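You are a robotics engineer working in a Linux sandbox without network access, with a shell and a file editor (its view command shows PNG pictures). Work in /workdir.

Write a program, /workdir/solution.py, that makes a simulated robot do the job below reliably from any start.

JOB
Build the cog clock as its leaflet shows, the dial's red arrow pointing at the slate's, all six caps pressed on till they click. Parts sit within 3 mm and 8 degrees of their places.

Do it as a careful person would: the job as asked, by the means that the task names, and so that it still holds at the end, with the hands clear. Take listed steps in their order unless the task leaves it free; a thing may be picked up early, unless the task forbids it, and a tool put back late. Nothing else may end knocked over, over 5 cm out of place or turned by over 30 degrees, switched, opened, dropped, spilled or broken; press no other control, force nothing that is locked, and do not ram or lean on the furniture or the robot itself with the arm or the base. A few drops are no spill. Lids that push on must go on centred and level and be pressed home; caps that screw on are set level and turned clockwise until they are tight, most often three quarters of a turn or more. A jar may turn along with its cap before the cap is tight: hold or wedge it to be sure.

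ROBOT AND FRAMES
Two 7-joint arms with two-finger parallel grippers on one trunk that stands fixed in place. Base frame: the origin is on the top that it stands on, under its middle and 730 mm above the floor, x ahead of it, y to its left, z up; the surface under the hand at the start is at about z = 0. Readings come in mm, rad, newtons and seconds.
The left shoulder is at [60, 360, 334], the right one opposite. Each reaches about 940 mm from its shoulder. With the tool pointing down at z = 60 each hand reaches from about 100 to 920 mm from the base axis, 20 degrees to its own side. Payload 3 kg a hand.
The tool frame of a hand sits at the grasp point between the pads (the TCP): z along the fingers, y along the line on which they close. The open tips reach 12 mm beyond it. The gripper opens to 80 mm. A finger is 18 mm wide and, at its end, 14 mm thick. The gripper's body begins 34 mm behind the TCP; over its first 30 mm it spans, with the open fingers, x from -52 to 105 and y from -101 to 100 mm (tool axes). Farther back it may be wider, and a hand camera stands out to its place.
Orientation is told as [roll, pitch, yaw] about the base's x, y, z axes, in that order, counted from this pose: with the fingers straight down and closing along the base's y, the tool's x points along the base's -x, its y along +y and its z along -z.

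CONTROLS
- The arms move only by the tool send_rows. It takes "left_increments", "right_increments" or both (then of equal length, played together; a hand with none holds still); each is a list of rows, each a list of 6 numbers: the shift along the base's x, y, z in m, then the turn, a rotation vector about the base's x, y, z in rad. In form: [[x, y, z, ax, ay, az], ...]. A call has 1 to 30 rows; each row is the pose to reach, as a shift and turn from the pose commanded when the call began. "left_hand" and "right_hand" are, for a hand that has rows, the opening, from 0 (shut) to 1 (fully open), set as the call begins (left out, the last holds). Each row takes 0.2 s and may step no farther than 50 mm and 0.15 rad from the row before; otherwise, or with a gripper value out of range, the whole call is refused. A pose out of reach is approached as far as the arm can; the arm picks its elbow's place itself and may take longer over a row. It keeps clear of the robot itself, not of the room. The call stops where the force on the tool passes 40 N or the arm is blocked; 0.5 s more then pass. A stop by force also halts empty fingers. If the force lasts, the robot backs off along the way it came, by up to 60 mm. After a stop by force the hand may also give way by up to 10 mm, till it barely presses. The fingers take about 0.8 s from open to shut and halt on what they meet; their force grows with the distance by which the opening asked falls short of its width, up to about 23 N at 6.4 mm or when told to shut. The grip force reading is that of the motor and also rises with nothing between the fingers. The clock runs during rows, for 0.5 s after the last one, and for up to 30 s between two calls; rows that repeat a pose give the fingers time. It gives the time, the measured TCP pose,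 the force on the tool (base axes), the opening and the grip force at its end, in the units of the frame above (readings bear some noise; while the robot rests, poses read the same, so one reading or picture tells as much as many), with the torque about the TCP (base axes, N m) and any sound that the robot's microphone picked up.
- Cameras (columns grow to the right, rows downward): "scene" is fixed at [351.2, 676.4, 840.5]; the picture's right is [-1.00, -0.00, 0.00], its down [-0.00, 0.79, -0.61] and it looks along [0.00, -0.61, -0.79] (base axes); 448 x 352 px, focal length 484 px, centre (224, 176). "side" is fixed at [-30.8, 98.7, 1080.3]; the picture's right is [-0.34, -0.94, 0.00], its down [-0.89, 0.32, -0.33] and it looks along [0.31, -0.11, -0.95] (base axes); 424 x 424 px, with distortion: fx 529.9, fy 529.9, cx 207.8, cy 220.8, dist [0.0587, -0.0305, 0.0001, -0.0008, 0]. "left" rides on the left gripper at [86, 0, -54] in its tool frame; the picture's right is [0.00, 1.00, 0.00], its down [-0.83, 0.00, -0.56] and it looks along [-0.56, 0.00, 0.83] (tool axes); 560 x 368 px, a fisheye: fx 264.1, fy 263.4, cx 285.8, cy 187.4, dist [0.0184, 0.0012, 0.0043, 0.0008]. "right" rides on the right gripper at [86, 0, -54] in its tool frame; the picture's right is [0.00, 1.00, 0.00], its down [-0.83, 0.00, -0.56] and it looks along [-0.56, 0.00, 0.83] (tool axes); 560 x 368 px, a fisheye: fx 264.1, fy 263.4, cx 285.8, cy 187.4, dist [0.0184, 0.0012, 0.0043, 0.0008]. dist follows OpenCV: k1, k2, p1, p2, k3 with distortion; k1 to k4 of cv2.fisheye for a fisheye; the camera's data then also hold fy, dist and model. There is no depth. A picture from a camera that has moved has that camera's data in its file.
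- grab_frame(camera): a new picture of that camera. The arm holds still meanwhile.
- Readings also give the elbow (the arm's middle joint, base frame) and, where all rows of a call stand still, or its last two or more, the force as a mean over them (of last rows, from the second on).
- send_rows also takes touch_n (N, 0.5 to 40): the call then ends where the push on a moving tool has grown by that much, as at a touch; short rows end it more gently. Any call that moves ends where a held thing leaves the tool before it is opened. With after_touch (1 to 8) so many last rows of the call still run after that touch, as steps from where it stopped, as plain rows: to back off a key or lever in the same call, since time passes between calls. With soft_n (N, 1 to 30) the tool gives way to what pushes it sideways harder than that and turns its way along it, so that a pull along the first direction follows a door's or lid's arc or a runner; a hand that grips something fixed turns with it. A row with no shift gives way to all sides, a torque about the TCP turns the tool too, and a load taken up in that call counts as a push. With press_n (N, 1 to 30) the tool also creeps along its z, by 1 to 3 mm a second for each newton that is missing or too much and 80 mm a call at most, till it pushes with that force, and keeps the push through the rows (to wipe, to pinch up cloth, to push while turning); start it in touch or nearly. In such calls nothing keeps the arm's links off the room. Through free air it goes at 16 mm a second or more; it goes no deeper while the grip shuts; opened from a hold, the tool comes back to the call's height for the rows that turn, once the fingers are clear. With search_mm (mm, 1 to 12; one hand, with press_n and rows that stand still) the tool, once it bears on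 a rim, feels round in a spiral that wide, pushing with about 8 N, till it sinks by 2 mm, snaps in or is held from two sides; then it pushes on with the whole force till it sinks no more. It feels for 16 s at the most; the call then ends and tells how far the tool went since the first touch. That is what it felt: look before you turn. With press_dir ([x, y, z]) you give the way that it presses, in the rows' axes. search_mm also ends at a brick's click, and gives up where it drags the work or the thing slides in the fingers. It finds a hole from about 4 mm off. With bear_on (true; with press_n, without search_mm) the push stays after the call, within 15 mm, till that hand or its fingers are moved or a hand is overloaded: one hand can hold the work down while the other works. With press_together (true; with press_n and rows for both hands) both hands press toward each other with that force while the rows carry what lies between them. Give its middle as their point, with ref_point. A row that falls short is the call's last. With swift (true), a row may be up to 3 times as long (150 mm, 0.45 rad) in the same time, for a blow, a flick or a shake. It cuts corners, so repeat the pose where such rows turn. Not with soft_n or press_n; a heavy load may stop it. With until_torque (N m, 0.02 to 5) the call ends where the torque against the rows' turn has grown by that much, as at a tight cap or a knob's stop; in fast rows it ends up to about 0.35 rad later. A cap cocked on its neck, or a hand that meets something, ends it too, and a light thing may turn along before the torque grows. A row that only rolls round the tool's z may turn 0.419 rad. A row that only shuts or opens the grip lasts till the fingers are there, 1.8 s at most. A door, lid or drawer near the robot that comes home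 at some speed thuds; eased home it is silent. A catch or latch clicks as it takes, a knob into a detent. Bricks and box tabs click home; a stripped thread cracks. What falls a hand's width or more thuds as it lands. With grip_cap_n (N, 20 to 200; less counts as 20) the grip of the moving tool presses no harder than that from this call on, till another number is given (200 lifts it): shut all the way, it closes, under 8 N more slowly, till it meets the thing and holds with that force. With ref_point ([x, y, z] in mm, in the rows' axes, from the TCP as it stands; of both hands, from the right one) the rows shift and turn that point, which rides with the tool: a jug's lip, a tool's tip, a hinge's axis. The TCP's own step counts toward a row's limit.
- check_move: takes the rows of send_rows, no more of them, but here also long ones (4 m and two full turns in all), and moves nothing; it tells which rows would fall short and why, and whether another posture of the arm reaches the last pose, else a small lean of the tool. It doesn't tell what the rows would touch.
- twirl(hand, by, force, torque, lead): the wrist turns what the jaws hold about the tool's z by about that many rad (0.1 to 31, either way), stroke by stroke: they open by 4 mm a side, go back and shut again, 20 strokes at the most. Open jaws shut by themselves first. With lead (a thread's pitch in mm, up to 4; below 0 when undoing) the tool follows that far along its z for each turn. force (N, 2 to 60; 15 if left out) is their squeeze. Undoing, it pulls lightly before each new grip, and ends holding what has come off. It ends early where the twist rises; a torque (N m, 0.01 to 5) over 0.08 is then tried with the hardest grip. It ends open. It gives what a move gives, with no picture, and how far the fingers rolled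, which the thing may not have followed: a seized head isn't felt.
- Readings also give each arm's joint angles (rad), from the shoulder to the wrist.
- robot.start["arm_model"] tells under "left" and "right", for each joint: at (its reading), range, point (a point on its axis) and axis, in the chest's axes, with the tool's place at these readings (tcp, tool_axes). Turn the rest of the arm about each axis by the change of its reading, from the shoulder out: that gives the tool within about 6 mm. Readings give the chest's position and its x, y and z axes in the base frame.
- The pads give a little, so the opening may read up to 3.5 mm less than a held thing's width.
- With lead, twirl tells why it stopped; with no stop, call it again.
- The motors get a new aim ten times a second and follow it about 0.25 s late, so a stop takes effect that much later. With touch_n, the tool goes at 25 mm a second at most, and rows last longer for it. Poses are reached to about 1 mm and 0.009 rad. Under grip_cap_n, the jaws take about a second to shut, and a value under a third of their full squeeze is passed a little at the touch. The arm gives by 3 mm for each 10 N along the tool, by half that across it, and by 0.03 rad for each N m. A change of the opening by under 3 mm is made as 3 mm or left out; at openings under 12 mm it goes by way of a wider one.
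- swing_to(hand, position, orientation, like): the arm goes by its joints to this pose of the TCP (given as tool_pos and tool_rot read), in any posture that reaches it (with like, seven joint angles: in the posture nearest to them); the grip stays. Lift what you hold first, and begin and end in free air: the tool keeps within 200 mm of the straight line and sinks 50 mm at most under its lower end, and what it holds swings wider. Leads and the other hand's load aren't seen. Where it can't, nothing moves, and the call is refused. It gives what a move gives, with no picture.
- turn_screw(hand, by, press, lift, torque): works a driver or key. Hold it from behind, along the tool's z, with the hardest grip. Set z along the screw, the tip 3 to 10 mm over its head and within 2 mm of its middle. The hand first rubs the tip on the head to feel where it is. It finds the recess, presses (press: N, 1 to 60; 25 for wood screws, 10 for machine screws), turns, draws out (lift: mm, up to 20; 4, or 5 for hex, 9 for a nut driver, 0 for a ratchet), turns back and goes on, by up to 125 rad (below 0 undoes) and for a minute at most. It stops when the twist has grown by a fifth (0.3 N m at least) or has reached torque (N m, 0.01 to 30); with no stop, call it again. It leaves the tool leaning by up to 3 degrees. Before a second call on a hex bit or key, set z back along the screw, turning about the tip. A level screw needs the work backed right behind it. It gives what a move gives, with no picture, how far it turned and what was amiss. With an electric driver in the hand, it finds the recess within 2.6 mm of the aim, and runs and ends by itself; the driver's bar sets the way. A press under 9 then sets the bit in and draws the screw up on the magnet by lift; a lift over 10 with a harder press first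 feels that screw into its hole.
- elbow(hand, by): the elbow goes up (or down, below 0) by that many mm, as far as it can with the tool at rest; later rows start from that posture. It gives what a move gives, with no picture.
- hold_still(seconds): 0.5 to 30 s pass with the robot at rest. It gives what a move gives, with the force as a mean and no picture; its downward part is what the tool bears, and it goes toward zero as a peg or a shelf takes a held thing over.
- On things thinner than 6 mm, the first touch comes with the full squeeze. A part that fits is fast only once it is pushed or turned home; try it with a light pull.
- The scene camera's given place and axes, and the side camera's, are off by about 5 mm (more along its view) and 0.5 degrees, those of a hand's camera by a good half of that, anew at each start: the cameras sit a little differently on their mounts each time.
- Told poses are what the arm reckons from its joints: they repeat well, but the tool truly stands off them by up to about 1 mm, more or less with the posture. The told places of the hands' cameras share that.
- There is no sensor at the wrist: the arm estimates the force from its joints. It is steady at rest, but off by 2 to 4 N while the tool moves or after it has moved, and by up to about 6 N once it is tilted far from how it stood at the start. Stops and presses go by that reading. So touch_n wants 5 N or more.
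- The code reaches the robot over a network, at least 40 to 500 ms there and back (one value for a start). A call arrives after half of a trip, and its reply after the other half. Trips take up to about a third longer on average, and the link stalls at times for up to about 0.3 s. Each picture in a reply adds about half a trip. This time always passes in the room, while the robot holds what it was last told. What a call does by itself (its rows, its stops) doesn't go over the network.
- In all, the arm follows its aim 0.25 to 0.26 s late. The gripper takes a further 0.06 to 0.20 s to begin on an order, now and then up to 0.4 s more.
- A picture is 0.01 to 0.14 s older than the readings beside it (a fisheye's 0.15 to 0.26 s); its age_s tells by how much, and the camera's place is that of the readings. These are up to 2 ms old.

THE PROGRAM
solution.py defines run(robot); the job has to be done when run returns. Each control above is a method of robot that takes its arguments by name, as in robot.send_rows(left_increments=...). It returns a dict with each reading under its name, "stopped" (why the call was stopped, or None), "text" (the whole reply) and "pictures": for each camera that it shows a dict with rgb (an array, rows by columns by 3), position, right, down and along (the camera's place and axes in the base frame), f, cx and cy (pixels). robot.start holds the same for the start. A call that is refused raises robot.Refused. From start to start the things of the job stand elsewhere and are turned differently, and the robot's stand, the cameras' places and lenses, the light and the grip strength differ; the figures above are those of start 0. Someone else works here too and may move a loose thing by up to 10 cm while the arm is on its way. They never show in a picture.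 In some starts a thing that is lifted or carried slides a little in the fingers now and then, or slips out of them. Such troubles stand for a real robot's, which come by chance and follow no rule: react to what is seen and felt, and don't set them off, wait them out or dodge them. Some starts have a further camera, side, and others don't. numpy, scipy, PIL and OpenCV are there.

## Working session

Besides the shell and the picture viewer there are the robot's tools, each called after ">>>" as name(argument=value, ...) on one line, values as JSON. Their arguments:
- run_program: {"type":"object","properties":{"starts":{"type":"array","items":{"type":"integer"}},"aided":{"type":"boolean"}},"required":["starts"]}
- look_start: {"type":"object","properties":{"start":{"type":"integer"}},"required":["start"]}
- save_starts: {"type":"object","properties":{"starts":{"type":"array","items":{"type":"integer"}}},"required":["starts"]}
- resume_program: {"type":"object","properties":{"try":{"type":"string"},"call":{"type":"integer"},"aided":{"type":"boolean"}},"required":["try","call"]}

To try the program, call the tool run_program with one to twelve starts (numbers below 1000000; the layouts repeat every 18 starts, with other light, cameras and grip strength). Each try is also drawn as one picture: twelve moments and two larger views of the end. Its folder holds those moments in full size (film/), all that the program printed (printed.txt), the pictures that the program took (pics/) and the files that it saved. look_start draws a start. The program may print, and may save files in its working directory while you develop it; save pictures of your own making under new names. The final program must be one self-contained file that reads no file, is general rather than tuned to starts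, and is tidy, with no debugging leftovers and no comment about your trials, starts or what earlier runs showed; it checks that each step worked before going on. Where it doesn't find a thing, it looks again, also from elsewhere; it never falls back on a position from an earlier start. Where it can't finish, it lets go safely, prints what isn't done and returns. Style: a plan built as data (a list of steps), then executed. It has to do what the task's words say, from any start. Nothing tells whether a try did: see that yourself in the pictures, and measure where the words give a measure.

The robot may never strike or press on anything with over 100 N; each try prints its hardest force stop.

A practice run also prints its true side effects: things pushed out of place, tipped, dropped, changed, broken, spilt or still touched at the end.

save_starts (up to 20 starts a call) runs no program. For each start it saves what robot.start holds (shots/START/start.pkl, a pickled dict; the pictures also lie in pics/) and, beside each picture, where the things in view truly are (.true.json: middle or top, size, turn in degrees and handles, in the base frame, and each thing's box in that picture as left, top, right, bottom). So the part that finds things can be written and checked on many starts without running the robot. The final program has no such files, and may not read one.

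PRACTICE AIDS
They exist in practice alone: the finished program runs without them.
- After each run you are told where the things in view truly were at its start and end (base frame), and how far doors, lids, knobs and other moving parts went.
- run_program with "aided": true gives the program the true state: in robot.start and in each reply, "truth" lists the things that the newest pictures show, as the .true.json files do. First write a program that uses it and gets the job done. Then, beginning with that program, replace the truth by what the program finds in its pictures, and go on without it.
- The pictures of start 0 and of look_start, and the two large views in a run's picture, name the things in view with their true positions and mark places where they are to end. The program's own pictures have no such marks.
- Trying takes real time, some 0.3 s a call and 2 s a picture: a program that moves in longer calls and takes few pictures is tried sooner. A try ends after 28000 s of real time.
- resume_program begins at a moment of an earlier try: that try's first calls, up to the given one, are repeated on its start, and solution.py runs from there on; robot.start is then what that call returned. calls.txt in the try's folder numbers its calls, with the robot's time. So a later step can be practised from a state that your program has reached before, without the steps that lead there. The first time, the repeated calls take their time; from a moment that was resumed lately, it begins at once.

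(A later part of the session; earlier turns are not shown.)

```bash
cd /workdir && cat dev/src/75_handler.py dev/src/80_builder.py dev/src/90_plan.py
```

```text
# ---------------------------------------------------------------- finding, taking and putting down


class Handler(Robot):
    """Finds loose parts, takes them up and puts them down elsewhere."""

    def __init__(self, robot):
        super().__init__(robot)
        self.pushed_from, self.put_at, self.mishaps = [], [], {}

    def recurs(self, mishap, place):
        """Notes a mishap. Tells whether the last one of its sort happened at the same place."""
        last, self.mishaps[mishap] = self.mishaps.get(mishap, np.inf), place
        return np.linalg.norm(last - place) < 5

    def take_stock(self):
        views = self.survey() + (self.corner_looks() if self.scene else [])
        self.scene = scene = self.scene or Scene(views)
        if not scene.find_slate(views) and not scene.slate:
            self.scene = None
            raise Trouble("the slate is not in sight")
        scene.stale = False
        on_slate = [thing for thing in scene.loose if rectangle_distance(scene.slate, SLATE_HALF, thing.middle) < 0]
        scene.loose = on_slate + scene.spots(views, Grid(scene.board, scene.table_low, scene.table_high, 2.0))

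    def examine(self, spot, kinds):
        """Looks at a spot from two sides, and notes the part that is there or that none is."""
        first = self.look_at(spot.middle, CLOSE_BY)
        part = recognise(self.scene, kinds, spot, first + self.look_at(spot.middle, CLOSE_BY, first)) if first else None
        self.scene.loose.remove(spot)
        if part:
            apart = [level_distance(part.hull, thing.middle).min() > 4 for thing in self.scene.loose]
            self.scene.loose = [*compress(self.scene.loose, apart), part]
        return part

    def find(self, kind):
        """A part of this kind: among what is known, after a new survey, at every other spot, or on the slate."""
        for round_ in range(4):
            if not self.scene or self.scene.stale or round_ in (1, 2):
                self.take_stock()
            for x, y in product((-84, -28, 28, 84), (-56, 0, 56)) if round_ == 3 else ():
                self.scene.expect(Part(kind, self.scene.slate @ Pose([x, y, 0])), spread=34)
            near = self.busy.aim.pos if self.busy else self.scene.slate.pos
            likeliest = sorted(self.scene.loose, key=lambda thing: np.linalg.norm(thing.middle - near) - 1000 * thing.weight)
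            for thing in sorted(likeliest, key=lambda thing: isinstance(thing, Spot)):
                if thing in self.scene.loose and (kind in thing.kinds or round_ == 2):
                    part = thing if isinstance(thing, Part) else self.examine(thing, list(dict.fromkeys([kind, *thing.kinds])))
                    if part and part.kind is kind:
                        return part
        raise Stuck(f"no {kind.name} is to be found")

    def grasps_to_shift(self, part, grips):
        """Options of taking the part by these grips so that it can be put down elsewhere.

        Where the hand can't get over a small part, the fingers open wide, and one of them sweeps it to the middle.
        A part that lies askew to that sweep tends to roll out of the fingers.
        """
        def plan(poses, _arm):
            for pose in poses:
                opening = opening_for(part, pose)
                hand = pose @ hand_points(opening)
                apart = solids_gap(ROBOT_BLOCKERS, hand).min() > 2 and (opening == OPENING or berth_gaps(hand).min() > 3.5)
                if (apart and room.clear_way(way_in(pose), opening, 1)
                        and all(rest.gap([pose], narrower) > 1 for narrower in range(OPENING, opening, 13))):
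                    return way_in(pose)
            return None

        room, rest = Room(self.scene, part), Room(self.scene, ignored=part)
        hemmed_in = part.kind in SMALL and solids_gap(ROBOT_BLOCKERS, part.middle) < 120
        for choices in filter(None, grips(room, part, 5 if hemmed_in else 15)):
            for offset in OFFSETS if hemmed_in else [0]:
                ranked = sorted(choices, key=lambda choice: choice[0] + bool(offset) * choice[1].pos[2])[:10]
                sweep = offset * ranked[0][1].rot[:, 1]
                poses = [pose.shifted(sweep) for _, pose in ranked if not (offset and topples(pose, part))]
                if poses and rest.can_slide(part, sweep):
                    drift = abs(sweep @ part.pose.axis) * np.linalg.norm(np.cross(unit(sweep), part.pose.axis))
                    yield ranked[0][0] + 5 * abs(offset) ** 0.5 + 10 * drift, poses[0], partial(plan, poses)

    def take(self, part, options):
        """Takes the part up by the best of the options. Returns the arm that holds it, or None if none will do."""
        arm, way = self.go_to_best(list(options), self.arms)
        if not arm:
            return None
        kind, scene, opening = part.kind, self.scene, opening_for(part, way[-1])
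        arm.grip(opening)
        looks = kind.tinged if scene.pins_near(part.middle, kind.hub) else kind
        fit = part_fit(looks, part.pose, [arm.look()], freedom([3 * X, 3 * Y, Z], [2 * Z]), scene.blockers(), play=0)
        fit.seek(4).refine(3, 2, 2).judge()
        self.debug_take(arm, part, fit)
        scene.loose.remove(part)
        scene.loose.append(spot := Spot([kind], part.middle, part.hull, 2.0))
        if fit.share > 0.25:
            part = Part(kind, fit.pose)
        elif not self.recurs("unseen", part.middle):
            raise Trouble(f"the {kind.name} does not show where it was")
        amended = [pose.shifted((part.middle - spot.middle) * (X + Y)) for pose in way]
        way = amended if arm.reaches(amended) else way
        arm.move(way[:1])
        if not any(arm.move(way[-1:], stride=4, touch_n=8) or arm.pose.near(way[-1], 1.5, 3) for _ in range(2)):
            if self.recurs("blocked", part.middle):
                scene.suspect(arm.pose @ np.array([[0, side * (opening / 2 + 7), 12] for side in (-1, 1)]))
            arm.move(way[:1])
            raise Trouble(f"the fingers met something on their way to the {kind.name}")
        arm.grip(0)
        held = part.carried(arm.pose.inv)
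        across = arm.opening > 35 if part.overturned else abs(arm.opening - 2 * kind.hub + 1) < 2
        if not across and (arm.opening < SHUT or abs(held.pose.axis[1]) < 0.1 or kind in DISCS):
            arm.grip(opening)
            arm.move(way[:1])
            raise Trouble(f"the fingers did not close squarely on the {kind.name}")
        scene.loose = [thing for thing in scene.loose if thing is not spot and thing.weight > 0]
        squared = swing(held.pose.axis, held.pose.axis * (X + Z if across else Y))
        arm.load = Part(kind, held.pose.turned(squared, held.middle).shifted(-held.middle * Y))
        rises = [top[2] + 10 - part.pose.pos[2] for top in scene.pins_near(part.middle, kind.reach)]
        arm.lift(arm.aim.pos[2] + max([25, *rises]))
        return arm

    def free_places(self, kind, near):
        """Points on level ground with room for a part and for the fingers, as (cost, point). Those used lately cost more."""
        scene, room = self.scene, self.room()
        points = Grid(scene.board, scene.table_low, scene.table_high, 20.0).points.reshape(-1, 3)
        points[:, 2] = scene.ground(points)
        around = points[:, None] + np.c_[circle(kind.reach + 30, 12), np.zeros(12)]
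        points = points[np.all(scene.open_ground(around) & (scene.ground(around) == around[..., 2]), axis=1)]
        space = np.array([level_distance(room.points, point).min() for point in points]) - kind.reach
        awkward = np.max([280 - points[:, 0], points[:, 0] - 500, 260 - solids_gap(PEDESTALS, points), 0 * space], axis=0)
        walled, used = 200 - solids_gap(room.solids, points), sum(level_distance(points, at) < 80 for at in self.put_at[-3:])
        costs = (0.02 * np.linalg.norm(points - near, axis=1) + 0.5 * np.maximum(60 - space, 0) + 0.2 * awkward
                 + 0.04 * np.maximum(walled, 0) + 6 * used)
        return [(costs[i], points[i]) for i in np.argsort(costs)[:40] if space[i] > 15]

    def put_aside(self, arm):
        """Puts the load down at a free place, upright if it can be."""
        def plan(end, _arm):
            return room.clear_way([end.shifted(25 * Z), end], opening, 1) if room.arm_gap(arm, end) > 8 else None

        room, load, opening = self.room(), arm.load, round(min(arm.opening + 20, 80))
        places = self.free_places(load.kind, arm.aim.pos)
        for _, tool in set_downs(load)[:2]:
            ends = [(cost, Pose(point, turn(Z, yaw)) @ tool) for (cost, point), yaw in product(places, range(0, 360, 30))]
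            if way := self.go_to_best([(cost, end, partial(plan, end)) for cost, end in ends], [arm])[1]:
                break
        else:
            raise Trouble(f"there is no place to put the {load.kind.name} down")
        arm.sink(way[-1].pos[2] - 0.5, 7, 2.5)
        part = load.carried(arm.pose)
        self.put_at.append(part.middle)
        self.scene.expect(part, spread=12 if part.pose.tilt < 45 else 30)
        arm.let_go(opening)
        arm.move([way_in(arm.aim.shifted(10 * Z), max(35, load.kind.reach + 15))[0]], stride=12)

    def shift(self, part):
        """Puts the part at a free place. Tells whether a hand could get at it."""
        for grips in [rim_holds] if part.overturned else [steady_holds] if part.kind in DISCS else [steady_holds, pinches]:
            if arm := self.take(part, self.grasps_to_shift(part, grips)):
                self.put_aside(arm)
                return True
        return False

    def push(self, part):
        """Pushes a small part out of a tight place, by a stroke not yet tried. Tells whether a hand could get behind it."""
        def plan(start, end, _arm):
            clear = room.clear_way(way_in(start), 0, 0.5) and rest.clear_way(in_steps(start, [end], 10, 90), 0, 0.5)
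            return clear and [way_in(start)[0], start, end]

        room, rest = Room(self.scene, part), Room(self.scene, ignored=part)
        options = [(cost, start, partial(plan, start, end)) for cost, start, end in strokes(rest, part)
                   if not any(start.near(earlier, 6, 20) for earlier in self.pushed_from)]
        arm, way = self.go_to_best(options, self.arms, widest=0)
        if arm:
            above, start, end = way
            self.pushed_from.append(start)
            if arm.move([start], stride=4, touch_n=8) or arm.pose.near(start, 1.5, 3):
                arm.move([end], stride=4, touch_n=12)
            self.scene.loose.remove(part)
            self.scene.expect(part.carried(Pose((arm.pose.pos - start.pos) * (X + Y))), spread=25)
            arm.move([arm.aim.shifted(above.pos - start.pos)], stride=12)
        return bool(arm)

    def clear_away(self, thing):
        """Puts a part, or what lies at a spot, at a free place. Tells whether it is out of the way."""
        part = thing if isinstance(thing, Part) else self.examine(thing, thing.kinds)
        return not part or self.shift(part)

    def make_room(self, part):
        """Clears away the nearest neighbour of the part that a hand can get at."""
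        def distance(thing):
            return np.linalg.norm(thing.hull - part.middle, axis=1).min()

        for thing in sorted(self.scene.loose, key=distance):
            if thing is not part and thing in self.scene.loose and distance(thing) < 140 and self.clear_away(thing):
                return
        raise Stuck(f"no hand can get at the {part.kind.name}")
# ---------------------------------------------------------------- building

HOVER = 8.0

# Shifts along the tool's x and y for finding a pin. From one picture its distance is less sure than its direction.
NUDGES = [(0, 0), (-1, 0), (1, 0), (0, 0), (0, 1), (0, -1), (-2, 0), (2, 0), (-3, 0), (3, 0)]


@dataclass(frozen=True)
class Step:
    """A part, the pin that it goes on, and its turn from the slate's arrow, anticlockwise in degrees."""
    part: str
    pin: str
    yaw: float = 0.0

    @property
    def kind(self):
        return KINDS[self.part]


@dataclass(frozen=True, order=True)
class Finding:
    """Whether a view shows a part on its pin clearly, how much of it, and by how many mm too high and degrees turned it sits."""
    clear: bool
    share: float
    high: float
    turned: float

    @property
    def amiss(self):
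        return self.high > 2 or abs(self.turned) > 5

    def corrected(self, pose):
        return pose.turned(turn(Z, self.turned)).shifted(max(self.high, 0) * Z)


class Builder(Handler):
    """Puts parts on their pins."""

    def undone(self, plan):
        return [step for step in plan if not (self.scene and step.kind in [part.kind for part in self.scene.stack(step.pin)])]

    def place_of(self, step):
        """The step's part at its place, in the slate's frame."""
        below = sum(part.kind.height for part in self.scene.stack(step.pin))
        return Part(step.kind, Pose([*PINS[step.pin][:2], below], turn(Z, step.yaw)))

    def depth_of(self, step):
        """How far the step's part goes down its pin."""
        return PINS[step.pin][2] - self.place_of(step).pose.pos[2]

    def seatings(self, step, load):
        """The tool's ways down the pin with this load, one for each turn at which the part looks the same."""
        place = self.scene.slate @ self.place_of(step).pose
        ends = [place @ Pose(rot=turn(Z, yaw)) @ load.pose.inv for yaw in np.arange(0, 360, step.kind.period or 15)]
        return [[end.shifted(Z * (self.depth_of(step) + HOVER)), end] for end in ends]

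    def can_seat(self, arm, room, step, load):
        ways = self.seatings(step, load)
        costs = strain(arm, room, [way[-1] for way in ways])
        return any(cost < 25 and room.clear_way(way, OPENING, 1.5) for cost, way in zip(costs, ways))

    def grasps_to_seat(self, part, step):
        """Options of taking the part so that it can go straight onto its pin."""
        def plan(choices, arm):
            ways = (room.clear_way(way_in(pose), OPENING, 1) for _, pose in choices)
            return next((way for way in ways if way and self.can_seat(arm, room, step, part.carried(way[-1].inv))), None)

        room = Room(self.scene, part)
        if part.pose.tilt < (30 if part.kind in DISCS else 6):
            for spin, pitch, _ in approaches(part, (0, 12, -12, 25), aligned=True):
                if choices := sorted(holds(room, part, spin, pitch, sideways=False), key=lambda choice: choice[0]):
                    yield choices[0][0] + 0.6 * abs(pitch), choices[0][1], partial(plan, choices)

    def check_load(self, arm, view, knocked):
        """Sees how the load sits in the fingers: as it was gripped, or slid, or tipped. Returns how much of it shows."""
        kind, tool = arm.load.kind, view.tool
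        pose, (x, y, z) = tool @ arm.load.pose, tool.rot.T
        spin = [3 * pose.axis] if kind.period else []
        firm = part_fit(kind, pose, [view], freedom([2 * x, 0.5 * y, 0.4 * z], [0.5 * y, *spin]), play=0)
        firm.refine(5, 4, 3, 2, 2).judge()
        most = (42 if firm.share < 0.5 else 0) if knocked else (14 if firm.share < 0.28 else 0)
        tips = range(-most, most + 1, 14)
        guesses = [pose.turned(turn(y, degrees), tool.pos + 8 * z).shifted(-sunk * Z) for degrees in tips for sunk in (0, 3)]
        ways = freedom([3 * x, 0.5 * y, 3 * z], [(10 if most else 0.5) * y, *spin])
        slid = best_fit([part_fit(kind, guess, [view], ways, play=0, doubt=0.06) for guess in guesses], 6, 5, 4, 3, 2, 2)
        fit = slid if slid.net > firm.net + 12 else firm
        self.debug_load(arm, view, firm, slid, fit)
        if fit.share > 0.2 or fit.net > firm.net + 30:
            arm.load = Part(kind, tool.inv @ fit.pose)
        return fit.share

    def check_slate(self, view, part):
        """The slate's pose as this view has it, with the part in front. Its place on the board is brought up to date."""
        scene = self.scene
        blockers = [(solid, other.pose) for other in [*scene.built, part] for solid in other.kind.shape.solids]
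        guesses = [Fit(SLATE, scene.slate.turned(turn(Z, yaw)), [view], FLAT, blockers).seek(8) for yaw in (-2, 0, 2)]
        ways = freedom([3 * X, 3 * Y, Z], [0.4 * X, 0.4 * Y, Z])
        fit = Fit(SLATE, best_fit(guesses, 6, 4, 3).pose, [view], ways, blockers).refine(4, 3, 2, 2).judge()
        self.debug_slate(view, fit)
        if fit.share < 0.3:
            scene.stale = True
            raise Trouble("the slate is no longer where it was")
        scene.slate = Pose([*fit.pose.pos[:2], SLATE_TOP], turn(Z, fit.pose.yaw))
        return fit.pose

    def take_aim(self, arm, step, knocked):
        """Lines the load up over its pin by eye. Returns the tool's pose at the foot of the pin."""
        for _ in range(3):
            view = arm.look()
            self.check_load(arm, view, knocked)
            sight = self.check_slate(view, arm.load.carried(view.tool)) @ PINS[step.pin] - view.pose.pos
            top = self.scene.slate @ PINS[step.pin]
            error = view.pose.pos + sight * (top - view.pose.pos)[2] / sight[2] - top
            nearest = min(self.seatings(step, arm.load), key=lambda way: arm.aim.gap(way[0])[1])
            above, end = (pose.shifted(error) for pose in nearest)
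            if self.room().gap([end], OPENING) < -0.5:
                raise Trouble(f"the {step.part} has slid too far in the fingers")
            if arm.aim.near(above, 5, 4):
                break
            arm.follow([above])
        return end

    def has_tipped(self, arm, step):
        """Whether the load has tipped against its pin. It is also thought so the first time that it can't be made out there."""
        unseen = self.check_load(arm, arm.look(), knocked=True) < 0.12
        return arm.load.carried(arm.pose).pose.tilt > 15 or unseen and not self.recurs("obscure", self.place_of(step).middle)

    def seat(self, arm, step):
        """Threads the load onto its pin, lowers it and lets go. Returns how far above its place it was let go."""
        room = self.room()
        options = [(cost, way[-1], partial(room.clear_way, way, OPENING, margin))
                   for margin, cost in ((1.5, 0), (0, 30)) for way in self.seatings(step, arm.load)]
        if not self.go_to_best(options, [arm])[0]:
            raise Trouble(f"the {step.part} can't be brought to its pin as it is held")
        for misses, nudge in enumerate(NUDGES):
            end = self.take_aim(arm, step, knocked=misses > 0)
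            brink = end.pos[2] + self.depth_of(step)
            arm.settle(Pose([*(end @ [*nudge, 0])[:2], brink + 3], end.rot))
            self.debug_brink(arm, end, nudge)
            entered = any(depth - arm.sink(brink - depth, 10, 0.6) > 3.3 for depth in (4.5, 6.5))
            self.debug_entry(arm, end, brink, entered)
            if entered:
                break
            arm.load = arm.load.carried(Pose(max(0, arm.pose.pos[2] - brink) * -Z @ arm.pose.rot))
            arm.lift(max(brink, arm.pose.pos[2]) + HOVER)
        else:
            raise Trouble(f"the {step.part} does not go onto its pin")
        for _ in range(2):
            if arm.pose.pos[2] > end.pos[2] + 5:
                arm.sink(end.pos[2] + 3, 12, 3)
        short = arm.sink(end.pos[2] - 1, 8, 0.6) - 1
        self.debug_bottom(arm, short)
        if short > max(4.5, self.depth_of(step) - 14) or CLICK not in arm.sounds and self.has_tipped(arm, step):
            arm.lift(brink + 2 * step.kind.reach + HOVER)
            raise Trouble(f"the {step.part} has jammed or tipped on its pin")
        arm.let_go(OPENING)
        arm.lift(brink + HOVER + 10)
        return short

    def press_home(self, cap):
        """Presses on a cap with the shut fingers, harder each time, till it clicks. Under a leaning hand a cap binds."""
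        room, options = Room(self.scene, cap), []
        for yaw, (cost, pitch) in product(range(0, 360, 15), [(0, 0), (150, 5), (200, 10)]):
            pose = looking(cap.pose @ (cap.kind.height * Z), tool_rot(yaw, pitch), (0, 0, 12))
            options.append((cost, pose, partial(room.clear_way, [pose.shifted(25 * Z), pose.shifted(4 * Z)], OPENING, 1)))
        arm, way = self.go_to_best(options, self.arms)
        if arm:
            arm.grip(0)
            arm.follow(way, stride=5)
            for force in range(10, 39, 4):
                if CLICK not in arm.sounds:
                    arm.bear_down(force)
            arm.lift(way[0].pos[2] + 8)
            arm.grip(OPENING)

    def inspect(self, place, newest, view, raised):
        """What the view shows of the part at a place, with the newest part put on."""
        scene, kind = self.scene, place.kind
        seen = self.check_slate(view, newest.carried(scene.slate)) @ place.pose
        blockers = scene.blockers([other for other in [*scene.seated, newest] if other is not place])
        guesses = [[seen.turned(turn(Z, yaw)).shifted(height * Z) for height in np.arange(0, max(raised, 0) + 2, 4)]
                   for yaw in np.arange(0, kind.period or 1, 12)]
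        straight, *turned = ([pin_fit(kind, pose, [view], blockers, play=0) for pose in row] for row in guesses)
        fit = best_fit(straight, 6, 4, 3, 2, 2)
        for guess in best((guess.judge(2.5) for guess in chain(*turned)), 3):
            if guess.refine(6, 4, 3, 2, 2).judge().net > fit.net + 15:
                fit = guess
        self.debug_confirm(kind, view, seen, fit)
        turn_shows = not kind.period or fit.firmness[-1] > 15
        turned = turn_shows * wrap(fit.pose.yaw - seen.yaw, kind.period or 360)
        return Finding(turn_shows and fit.share > 0.35, fit.share, (fit.pose.pos - seen.pos)[2], turned)

    def appraise(self, place, newest, view, raised=0.0):
        """Inspects the part at a place, in case of doubt also from another side."""
        finding = self.inspect(place, newest, view, raised)
        if finding.amiss or not finding.clear:
            for other in self.look_at(self.scene.slate @ place.middle, CLOSE_BY, [view]):
                finding = max(finding, self.inspect(place, newest, other, raised))
        return finding

    def still_true(self, stack, newest, view):
        """Whether each dial and hand of a stack still points as it should. From one that doesn't up, all count as loose again."""
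        scene = self.scene
        for i, place in enumerate(stack):
            if place.kind.period == 360 and (finding := self.appraise(place, newest, view)).amiss:
                print(f"The {place.kind.name} no longer sits right, and has to go on anew."); log("  UNSEAT", place.kind.name)
                scene.seated = [other for other in scene.seated if other not in stack[i:]]
                scene.loose += [Part(other.kind, finding.corrected(scene.slate @ other.pose)) for other in stack[i:]]
                return False
        return True

    def confirm(self, arm, step, raised):
        """Counts the part as seated, once it is seen that it and those under it sit right, and that a cap has clicked."""
        scene, place, is_cap = self.scene, self.place_of(step), step.kind.family == "cap"
        scene.loose.append(part := place.carried(scene.slate))
        if not (is_cap and CLICK in arm.sounds):
            view = arm.look()
            finding = self.appraise(place, place, view, raised)
            if finding.share < (0.24 if raised < 5 or is_cap else 0.35):
                scene.loose.remove(part)
                scene.expect(part, spread=35)
                raise Trouble(f"the {step.part} is not on its pin")
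            part.pose = finding.corrected(scene.slate @ place.pose)
            if not self.still_true(scene.stack(step.pin), place, view):
                return
            if finding.amiss and not is_cap:
                raise Trouble(f"the {step.part} does not sit right")
        for _ in range(2):
            if is_cap and not self.clicked():
                self.press_home(part)
        if is_cap and not self.clicked():
            raise Stuck(f"the cap on the {step.pin} pin does not click")
        scene.loose.remove(part)
        scene.seated.append(place)

    def clicked(self):
        return any(CLICK in arm.sounds for arm in self.arms)

    def clear_hand(self):
        """Lifts the busy hand, and puts down what it holds."""
        if arm := self.busy:
            arm.lift(arm.aim.pos[2] + 20)
            if arm.load:
                self.put_aside(arm)

    def rider(self, pin, part):
        """The topmost thing, other than the part, that lies loose on a pin; None if there is none."""
        top = self.scene.slate @ PINS[pin]
        riders = [thing for thing in self.scene.loose if thing is not part and level_distance(thing.middle, top) < 6]
        return max(riders, key=lambda thing: thing.middle[2], default=None)

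    def attempt(self, step):
        """Puts the step's part on, or first frees its pin or puts it where it can be taken. Tells whether it went on."""
        part = self.find(step.kind)
        if rider := self.rider(step.pin, part):
            if not self.clear_away(rider):
                raise Stuck(f"the {step.pin} pin can't be freed")
            return False
        if part.overturned and 2 * part.kind.reach > 80:
            raise Stuck(f"the {step.part} lies on its face, and is too wide for the fingers")
        if arm := self.take(part, self.grasps_to_seat(part, step)):
            for other in self.arms:
                other.sounds = ""
            self.confirm(arm, step, self.seat(arm, step))
            return True
        if not (self.shift(part) or step.kind in SMALL and self.push(part)):
            self.make_room(part)
        return False

    def carry_out(self, step):
        """Tries till the part is on. When troubles mount, the table is surveyed anew, as things may have been moved."""
        troubled, troubles = False, 0
        for _ in range(20):
            try:
                if troubled:
                    self.clear_hand()
                troubled = False
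                if self.attempt(step):
                    return
            except Trouble as trouble:
                print(f"{step.part}: {trouble}"); log("  TROUBLE", trouble)
                troubled, troubles = True, troubles + 1
                if self.scene and troubles % 4 == 0:
                    self.scene.stale = True
                if isinstance(trouble, Slip):
                    self.scene.expect(trouble.part, spread=40)
        raise Stuck(f"the {step.part} could not be put on the {step.pin} pin")

    def lay_down(self):
        """Lowers a load that found no free place till it rests on what is below, and lets go of it."""
        if (arm := self.busy) and arm.load:
            height = arm.aim.pos[2]
            arm.sink(0, 7, 2.5)
            arm.let_go(OPENING)
            arm.lift(height)

    def retire(self):
        """Leaves the hands empty and clear of the work."""
        for action in (self.clear_hand, self.lay_down, self.park):
            try:
                action()
            except Trouble as trouble:
                print(f"While leaving: {trouble}.")


# ---------------------------------------------------------------- the leaflet's steps

PLAN = [
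    Step("big steel wheel", "lower right"),
    Step("big brass wheel", "upper left"),
    Step("tall spacer", "centre"),
    Step("middle spacer", "upper right"),
    Step("short spacer", "left"),
    Step("short spacer", "right"),
    Step("teal wheel", "right"),
    Step("copper wheel", "left"),
    Step("small brass wheel", "upper right"),
    Step("cap", "lower right"),
    Step("cap", "upper left"),
    Step("cap", "left"),
    Step("cap", "right"),
    Step("cap", "upper right"),
    Step("dial", "centre"),
    Step("hour hand", "centre", 57.5),
    Step("minute hand", "centre", -60),
    Step("cap", "centre"),
]


def run(robot):
    builder = Builder(robot)
    try:
        builder.draw_back()
        for _ in range(2 * len(PLAN)):
            if undone := builder.undone(PLAN):
                builder.carry_out(undone[0])
    except (Stuck, Trouble) as reason:
        print(f"Stopping: {reason}.")
    builder.retire()
    for step in (undone := builder.undone(PLAN)):
        print(f"Not done: the {step.part} on the {step.pin} pin.")
    if not undone:
        print("The clock is built.")
```

```bash
cd /workdir && cat dev/src/50_scene.py dev/src/25_catalogue.py
```

```text
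# ---------------------------------------------------------------- finding things

LEAFLET_LEAN, LEAFLET_TOP = 63.0, 270.0
POST = [(solid, Pose()) for solid in [Shape().prism(circle(52, 12), 0, 60).solids[0],
                                      Solid.box([-130, -34, 60], [78, 34, 145]), Solid.box([-28, -28, 60], [28, 28, 600])]]
PEDESTALS = [(Shape().prism(outline, 0, top).solids[0], Pose([60, y, 0])) for y in (360, -360) for outline, top in [
    (circle(70, 12), 420), ([(-160, -62), (5, -94), (25, -60), (25, 60), (5, 94), (-160, 62)], 22),
    ([(-150, -58), (0, -70), (0, 70), (-150, 58)], 120)]]
ROBOT_BLOCKERS = POST + PEDESTALS


class Grid:
    """A level raster of cells about a pose."""

    def __init__(self, frame, low, high, cell):
        self.frame, self.cell = frame, cell
        self.xs, self.ys = (np.arange(a, b, cell) for a, b in zip(low, high))
        self.points = frame @ np.dstack([*np.meshgrid(self.xs, self.ys, indexing="ij"), np.zeros((len(self.xs), len(self.ys)))])

    def at_height(self, z):
        return self.points * [1, 1, 0] + np.multiply.outer(z, Z)

    def near(self, point, radius):
        return level_distance(self.points, point) < radius


def rectified(view, points):
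    """The tint and light that a view shows at points, and a weight that grows with its sharpness there."""
    pixels, offset = view.project(points), view.pose.pos - points
    sharpness = np.maximum(2e4 * offset[..., 2] / np.linalg.norm(offset, axis=-1) ** 3, 0)
    seen = (sample(np.float32(view.unhidden()), pixels) > 0.99) & view.in_frame(pixels)
    return sample(np.float32(np.dstack([view.tint, view.light])), pixels), seen * sharpness ** 4


def blend(layers):
    """The weighted mean of layers of values; 0 where none has weight."""
    total = sum(weight for _, weight in layers)[..., None] + 1e-20
    return sum(np.atleast_3d(values) * weight[..., None] for values, weight in layers) / total


def standing_out(colours, usable, step):
    """How each cell differs from those around it. Edges that run along the raster, as the board's do, don't count."""
    known, contrasts = np.where(usable[..., None], colours, np.float32(np.nan)), []
    for axis in (0, 1):
        row = np.sort(np.stack([np.roll(known, k * step, axis) for k in range(-5, 6)], axis=-1))
        middle = np.maximum(np.isfinite(row).sum(axis=-1, keepdims=True) - 1, 0) // 2
        change = np.nan_to_num(known - np.take_along_axis(row, middle, -1)[..., 0])
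        contrasts.append(np.dstack([change[..., :2] / 0.085, change[..., 2] / np.where(change[..., 2] > 0, 0.25, 0.7)]))
    first = np.linalg.norm(contrasts[0], axis=2) < np.linalg.norm(contrasts[1], axis=2)
    return np.clip(np.where(first[..., None], *contrasts), -3, 3)


def rim_match(kind, tint, usable, cell):
    """For each cell of a raster: how well the rim of a wheel or dial around it shows, with none of its colour beyond."""
    size = int(55 / cell)
    r = cell * np.hypot(*np.ogrid[-size:size + 1, -size:size + 1]) - kind.reach
    ring, halo = np.abs(r + 5) < 2, np.abs(r - 5) < 2
    kernel = np.float32(ring / ring.sum() - 0.8 * halo / halo.sum())
    return np.max([cv2.filter2D(np.float32(usable * colour.likeness(tint)), -1, kernel) for colour in kind.faces], axis=0)


def arrow_redness(slate, views):
    """How red the views show the reddest spot about where the arrow of a slate at this pose would be."""
    points = Grid(slate, (-14, 58), (15, 80), 1.0).points
    return cv2.blur(np.float32(blend([rectified(view, points) for view in views])[..., 0]), (5, 5)).max()


def largest(mask):
    _, labels, stats, _ = cv2.connectedComponentsWithStats(np.uint8(mask))
    return labels == 1 + stats[1:, cv2.CC_STAT_AREA].argmax() if len(stats) > 1 else mask


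def rectangle_distance(pose, half, points):
    """How far points lie outside a level rectangle; below 0 inside it."""
    beyond = np.abs((pose.inv @ points)[..., :2]) - half
    return np.linalg.norm(np.maximum(beyond, 0), axis=-1) + np.minimum(beyond.max(axis=-1), 0)


@dataclass(eq=False)
class Spot:
    """Something that has not been seen from close by: the kinds that it may be, the room it takes, and how far off it may lie."""
    kinds: list
    middle: np.ndarray
    hull: np.ndarray
    weight: float
    spread: int = 10


@dataclass(eq=False)
class Part:
    """A part whose kind and pose are known."""
    kind: Kind
    pose: Pose
    weight = 1.0

    @property
    def kinds(self):
        return [self.kind]

    @property
    def middle(self):
        return self.pose @ self.kind.core

    @property
    def hull(self):
        return self.pose @ self.kind.hull

    @property
    def overturned(self):
        """Whether it is a wheel or dial that stands on its hub."""
        return self.kind in DISCS and self.pose.tilt > 90

    def carried(self, by):
        return Part(self.kind, by @ self.pose)

    def head_up(self):
        """A spacer is alike at both ends, so the upper one counts as its head."""
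        flipped = self.kind.family == "spacer" and self.pose.tilt > 90
        return Part(self.kind, self.pose.turned(turn(self.pose.rot[:, 0], 180), self.middle)) if flipped else self


class Scene:
    """What is known of the board, the slate, the surroundings and the parts."""

    def __init__(self, views):
        self.loose, self.seated, self.slate, self.stale = [], [], None, False
        self.find_board(views)
        self.find_surroundings(views)

    @property
    def built(self):
        return [part.carried(self.slate) for part in self.seated]

    def pins_near(self, point, radius):
        """The tops of the pins that stand within the radius of a point, as seen from above."""
        return [top for top in self.slate @ list(PINS.values()) if level_distance(top, point) < radius]

    def ledge(self, top):
        """Where a part would come to rest on the pin that has this top."""
        parts = [*self.built, *(thing for thing in self.loose if isinstance(thing, Part))]
        heights = [part.hull[:, 2].max() for part in parts if level_distance(part.middle, top) < 4]
        return [*top[:2], max(heights, default=SLATE_TOP)]

    def stack(self, pin):
        """The parts that are seated on a pin, from the bottom up."""
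        return [part for part in self.seated if level_distance(part.pose.pos, PINS[pin]) < 1]

    def unseated(self, kinds):
        return [kind for kind in kinds if sum(part.kind is kind for part in self.seated) < kind.count]

    def find_board(self, views):
        grid = Grid(Pose(), (-100, -800), (800, 800), 2.5)
        layers = [rectified(view, grid.at_height(BOARD_TOP)) for view in views]
        share = blend([(np.linalg.norm(colours[..., :2], axis=2) < 0.09, weight) for colours, weight in layers])
        mask = largest(cv2.morphologyEx(np.uint8(share[..., 0] > 0.5), cv2.MORPH_OPEN, np.ones((7, 7))))
        if mask.sum() * grid.cell ** 2 < 5e4:
            raise Trouble("the board is not in sight")
        centre, size, degrees = cv2.minAreaRect(np.float32(grid.points[mask][:, :2]))
        self.board, self.board_half = Pose([*centre, BOARD_TOP], turn(Z, wrap(degrees, 90))), np.sort(size) / 2
        for axis, sign in [(0, -1), (0, 1), (1, -1), (1, 1)] * 2:
            self.fit_board_side(views, axis, sign)
        beside = (self.board_distance(grid.points) > 15) & (self.board_distance(grid.points) < 70)
        self.table_tint = np.median(blend(layers)[beside & (sum(weight for _, weight in layers) > 0)][:, :2], axis=0)

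    def fit_board_side(self, views, axis, sign):
        out, side = sign * np.eye(3)[axis], Shape(6.0)
        middle, along = out * self.board_half[axis], np.eye(3)[1 - axis] * self.board_half[1 - axis]
        side.edge(middle - along, middle + along, Z, out, Shape.SMOOTH)
        ways = freedom([10 * self.board.rot @ out], [2 * Z][axis:])
        moved = self.board.inv @ Fit(side, self.board, views, ways, ROBOT_BLOCKERS).refine(6, 4, 3).pose
        outward = (moved @ middle - middle) @ out
        self.board = self.board @ Pose(out * outward / 2, turn(Z, moved.yaw / 2))
        self.board_half[axis] += outward / 2

    def find_surroundings(self, views):
        """Measures how far the table reaches to each side, and where the leaflet stands behind the board."""
        grid = Grid(self.board, (-520, -760), (420, 760), 3.0)
        table = np.zeros(grid.points.shape[:2], bool)
        for view in views:
            green = (np.linalg.norm(view.tint - self.table_tint, axis=2) < 0.08) & view.unhidden()
            pixels = view.project(grid.at_height(0))
            table |= (sample(np.float32(green), pixels) > 0.9) & view.in_frame(pixels)
        table = cv2.morphologyEx(np.uint8(table), cv2.MORPH_OPEN, np.ones((3, 3))) > 0
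        across = grid.ys[table[np.abs(grid.xs) < self.board_half[0]].mean(axis=0) > 0.3]
        along = grid.xs[table[:, np.abs(grid.ys) < self.board_half[1]].mean(axis=1) > 0.15]
        self.table_low, self.table_high = np.array([along.min(), across.min()]), np.array([along.max(), across.max()])
        behind = grid.xs - self.board_half[0]
        hidden = table[(behind > 75) & (behind < 120)].mean(axis=0) < 0.2
        covered = largest(hidden[None] & (np.abs(grid.ys) < self.board_half[1] + 60))[0]
        feet = (table[:, covered] * np.where(behind < 75, grid.xs, 0)[:, None]).max(axis=0) + grid.cell
        slope, foot = siegelslopes(np.maximum(feet, self.board_half[0]), grid.ys[covered])
        self.leaflet = self.board @ Pose([foot, 0, -BOARD_TOP], turn(Z, -np.degrees(np.arctan(slope))))
        self.leaflet_span = grid.ys[covered].min(), grid.ys[covered].max()

    def board_distance(self, points):
        return rectangle_distance(self.board, self.board_half, points)

    def ground(self, points, margin=0.0):
        """The height of the table, the board, the slate or a seated wheel under points."""
        height = np.where(self.board_distance(points) < margin, BOARD_TOP, 0.0)
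        if self.slate is not None:
            height[rectangle_distance(self.slate, SLATE_HALF, points) < margin] = SLATE_TOP
        for kind, foot in [(part.kind, self.slate @ part.pose.pos) for part in self.seated if part.kind in DISCS]:
            over = level_distance(points, foot) < kind.reach + margin
            height[over] = np.maximum(height[over], foot[2] + DISC)
        return height

    def expect(self, part, spread=10):
        """Notes that a part should have come to rest under the place where it was last."""
        drop = Z * (self.ground(part.middle[None])[0] - part.hull[:, 2].min())
        self.loose.append(Spot([part.kind], part.middle + drop, part.hull + drop, 2.0, spread))

    def suspect(self, tips):
        """Notes, as spots of no weight, that something unseen may lie under each of the finger tips."""
        self.loose += [Spot(SMALL, tip - 6 * Z, tip - np.outer((0, 6), Z), 0.0, 14) for tip in tips]

    def blockers(self, places=None):
        """What may hide the edges of a part: the ground, the robot, and the seated parts or those at the given places."""
        found = [(Solid.box([*-self.board_half + 1, -BOARD_TOP], [*self.board_half - 1, -1]), self.board), *ROBOT_BLOCKERS]
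        if self.slate is not None:
            found.append((Solid.box([*-SLATE_HALF + 3, -12], [*SLATE_HALF - 3, -1]), self.slate))
        places = self.seated if places is None else places
        return found + [(solid, self.slate @ place.pose) for place in places for solid in place.kind.shape.solids]

    def find_slate(self, views):
        """Finds the slate anywhere on the board. Tells whether it was found."""
        grid = Grid(self.board, -self.board_half - 160, self.board_half + 160, 3.0)
        layers = [rectified(view, grid.at_height(SLATE_TOP)) for view in views]
        bluish = [(np.where((colours[..., 1] > 0.05) & (colours[..., 0] < -0.1), 1, -1), weight) for colours, weight in layers]
        image = np.float32(blend(bluish)[..., 0])
        patch, tries = Grid(Pose(), (-150, -150), (151, 151), grid.cell), []
        for degrees in range(0, 180, 3):
            distance = rectangle_distance(Pose(rot=turn(Z, degrees)), SLATE_HALF, patch.points)
            score = cv2.filter2D(image, -1, np.float32(-np.sign(distance) * (distance > -25) * (distance < 12)))
            tries.append((score.max(), degrees, grid.at_height(SLATE_TOP).reshape(-1, 3)[score.argmax()]))
        _, degrees, centre = max(tries, key=lambda t: t[0])
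        poses = [Pose(centre, self.board.rot @ turn(Z, degrees + half)) for half in (0, 180)]
        merits = [arrow_redness(pose, views) + (self.slate is not None and pose.near(self.slate, 300, 90)) for pose in poses]
        fit = Fit(SLATE, poses[np.argmax(merits)], views, FLAT, play=1).refine(8, 6, 4, 3, 3).judge()
        if fit.share > 0.28:
            self.slate = fit.pose
        return fit.share > 0.28

    def open_ground(self, points):
        """Which points lie on the table or the board, clear of the slate, the leaflet and the robot."""
        local, paper = (self.board.inv @ points)[..., :2], self.leaflet.inv @ points
        clear = np.all((local > self.table_low + 8) & (local < self.table_high - 8), axis=-1)
        beside = np.maximum(self.leaflet_span[0] - paper[..., 1], paper[..., 1] - self.leaflet_span[1])
        clear &= (paper[..., 0] < -3) | (beside > 10 + paper[..., 0])
        clear &= rectangle_distance(self.slate, SLATE_HALF, points) > 3
        for solid, pose in ROBOT_BLOCKERS:
            clear &= solid.distance(pose.inv @ points) > 2
        return clear

    def spots(self, views, grid):
        """Places in the grid where something lies, each with the kinds of part that it may be."""
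        points = grid.at_height(self.ground(grid.points) + 5)
        free, found = self.open_ground(points), []
        layers = [rectified(view, points) for view in views]
        tint = blend(layers)[..., :2]
        for kind in sorted(self.unseated(DISCS), key=lambda kind: -rim_match(kind, tint, free, grid.cell).max()):
            match = rim_match(kind, tint, free, grid.cell)
            centre = points.reshape(-1, 3)[match.argmax()]
            if match.max() > 0.3:
                found.append(Spot([kind], centre, kind.hull + centre - 5 * Z, 1.0))
                free &= ~grid.near(centre, kind.reach + 8)
        step = round(8 / grid.cell)
        contrast = blend([(standing_out(colours, free & (weight > 0), step), weight) for colours, weight in layers])
        strength = np.linalg.norm(contrast, axis=2) * free
        count, labels = cv2.connectedComponents(np.uint8(strength > 0.8))
        for label in range(1, count):
            blob = labels == label
            if blob.sum() * grid.cell ** 2 > 40 and strength[blob].max() > 1.1:
                core = blob & (strength >= np.median(strength[blob]))
                ruled_out = BLACK if contrast[core][:, 2].mean() > -0.3 else PEARL
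                likeness = [kind.colour.likeness(tint[core]).mean() * (kind.colour is not ruled_out) for kind in SMALL]
                if max(likeness) > 0.15:
                    kinds, cells = [kind for kind, like in zip(SMALL, likeness) if like > 0.7 * max(likeness)], points[blob]
                    hull = np.vstack([cells[::2] + Z * (z - 5) for z in np.arange(max(kind.height for kind in kinds), 0, -8)])
                    weight = max(likeness) * min(1, len(cells) * grid.cell ** 2 / 150)
                    found.append(Spot(kinds, points[core].mean(axis=0), hull, weight))
        return found


# ---------------------------------------------------------------- the kit

BOARD_TOP, SLATE_TOP = 12.0, 24.0
SLATE_HALF = np.array([118.0, 85.0])
BORE, DISC, BLADE = 2.8, 3.0, 1.5


@dataclass(frozen=True)
class Colour:
    """The tints that a material shows, measured from the board's: a line from dull to full, and a margin."""
    dull: tuple
    full: tuple
    margin: float
    dark: bool = False

    def likeness(self, tint):
        span = np.subtract(self.full, self.dull)
        share = np.clip((tint - self.dull) @ span / (span @ span), 0, 1)
        miss = np.linalg.norm(tint - self.dull - share[..., None] * span, axis=-1)
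        return 1 / (1 + (miss / self.margin) ** 4)


BRASS = Colour((0.0, -0.3), (0.25, -1.2), 0.13)
COPPER = Colour((0.25, -0.18), (0.8, -0.55), 0.14)
TEAL = Colour((-0.6, 0.03), (-1.6, 0.1), 0.15)
RED = Colour((0.35, 0.03), (1.3, 0.0), 0.14)
TAN = Colour((0.02, -0.17), (0.2, -0.45), 0.11)
STEEL = Colour((-0.14, 0.04), (-0.22, 0.08), 0.09)
PEARL = Colour((-0.1, -0.03), (-0.2, -0.02), 0.08)
CREAM = Colour((-0.13, -0.06), (-0.17, -0.1), 0.09)
BLACK = Colour((-0.12, 0.03), (-0.24, 0.06), 0.11, dark=True)


@dataclass(frozen=True, eq=False)
class Kind:
    """A sort of part. Its frame lies in the middle of its foot, with z along the bore."""
    name: str
    family: str
    colour: Colour
    shape: Shape
    hull: np.ndarray
    height: float
    hub: float
    period: float
    count: int = 1

    @property
    def core(self):
        return Z * self.height / 2

    @property
    def faces(self):
        """The colours that it may show from above; the dial has a brass back."""
        return [self.colour] + [BRASS] * (self.family == "dial")

    @property
    def tinged(self):
        """The kind as it may look on a pin, where the parts around cast their colours on it."""
        return replace(self, colour=replace(self.colour, margin=0.3))

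    @cached_property
    def reach(self):
        return np.linalg.norm(self.hull[:, :2], axis=1).max()

    @property
    def brim(self):
        """The points of the hull that stand out from the hub."""
        return self.hull[np.linalg.norm(self.hull[:, :2], axis=1) > self.hub + 0.5]


def drum(radius, low, high, spacing=3.0):
    """Points on the side of a cylinder."""
    ring = circle(radius, max(16, round(2 * np.pi * radius / spacing)))
    return np.vstack([np.c_[ring, [z] * len(ring)] for z in np.linspace(low, high, round((high - low) / spacing) + 1)])


def disc(radius):
    return np.vstack([drum(r, 0, DISC) for r in np.arange(radius, 9, -4)])


def hub(radius, height):
    return Shape().prism(circle(radius), 0, height).paint(circle(BORE, 12), height).paint(circle(BORE, 12), 0, -Z)


def wheel(name, colour, diameter, spokes):
    shape, rim, pitch = hub(8, 12), diameter / 2 - 7.5, 2 * np.pi / spokes
    for k in range(spokes):
        arc = np.linspace((k + 1) * pitch - np.arcsin(2 / rim), k * pitch + np.arcsin(2 / rim), round(rim * pitch / 4))
        t, r = np.r_[(k + 0.5) * pitch, arc], np.r_[2 / np.sin(pitch / 2), [rim] * len(arc)]
        shape.prism(np.c_[r * np.cos(t), r * np.sin(t)], 0, DISC, convex=False)
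    return Kind(name, "wheel", colour, shape, np.vstack([drum(8, 0, 12), disc(diameter / 2)]), 12, 8, 360 / spokes)


def dial():
    shape = hub(8, 12).prism(circle(44, 48), 0, DISC).paint(circle(40, 48), DISC, style=Shape.DARK_LINE)
    shape.paint([(-5.8, 13.2), (5.8, 13.2), (0, 24.5)], DISC)
    return Kind("dial", "dial", CREAM, shape, np.vstack([drum(8, 0, 12), disc(44)]), 12, 8, 360)


def spacer(name, colour, height, count=1):
    return Kind(name, "spacer", colour, hub(7.9, height), drum(8, 0, height), height, 8, 0, count)


def cap():
    shape = Shape().stack(circle(8.05), [(1, 0), (1, 7.5), (0.93, 9.2), (0.72, 10.7), (0.41, 11.6), (0.05, 12)])
    return Kind("cap", "cap", PEARL, shape.paint(circle(BORE, 12), 0, -Z), drum(8, 0, 12), 12, 8, 0, 6)


def clock_hand(name, length, width):
    blade = np.array([(-1.6, 5), (1.6, 5), (width / 2, 0.67 * length), (0, length), (-width / 2, 0.67 * length)])
    shape = hub(7.5, 9).prism(blade, 0, BLADE)
    rim = np.vstack([np.linspace(a, b, 9) for a, b in zip(blade[1:], np.roll(blade, -1, axis=0)[1:])])
    hull = np.vstack([drum(7.5, 0, 9), *(np.c_[rim, [z] * len(rim)] for z in (0, BLADE))])
    return Kind(name, "hand", BLACK, shape, hull, 9, 7.5, 360)


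KINDS = {kind.name: kind for kind in [
    wheel("big steel wheel", STEEL, 69, 5), wheel("big brass wheel", BRASS, 75, 6), wheel("teal wheel", TEAL, 53, 4),
    wheel("copper wheel", COPPER, 55, 5), wheel("small brass wheel", BRASS, 45, 3), dial(), cap(),
    spacer("tall spacer", TAN, 30), spacer("middle spacer", RED, 20), spacer("short spacer", BLACK, 10, 2),
    clock_hand("hour hand", 29.3, 9.3), clock_hand("minute hand", 41, 6.9)]}
DISCS = [kind for kind in KINDS.values() if kind.family in ("wheel", "dial")]
SMALL = [kind for kind in KINDS.values() if kind not in DISCS]

# The slate's pins: x, y and height in the slate's frame, whose y points along the red arrow.
PINS = {"centre": (0, 0, 68), "lower right": (62, -34, 20), "upper left": (-64, 30, 20),
        "right": (78, 17, 30), "left": (-76, -24, 30), "upper right": (50, 52, 40)}


def rounded(half, radius):
    corner = circle(radius, 16)
    return np.vstack([corner[np.arange(4 * k, 4 * k + 5) % 16] + (np.array(half) - radius) * sign
                      for k, sign in enumerate([(1, 1), (-1, 1), (-1, -1), (1, -1)])])


def slate_shape():
    border, arrow = rounded((111.1, 78.15), 9), [(-8.5, 62.3), (0, 77.5), (8.5, 62.3)]
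    shape = Shape(3.0).paint(border, 0, style=Shape.LIGHT_LINE).paint(arrow, 0)
    for x, y, height in PINS.values():
        for u in circle(2.5, 16):
            faces = [turn(Z, half) @ [*unit(u), 0] for half in (-11.25, 11.25)]
            shape.edge([x + u[0], y + u[1], 3], [x + u[0], y + u[1], height - 5], *faces, Shape.SMOOTH)
    return shape


SLATE = slate_shape()
```

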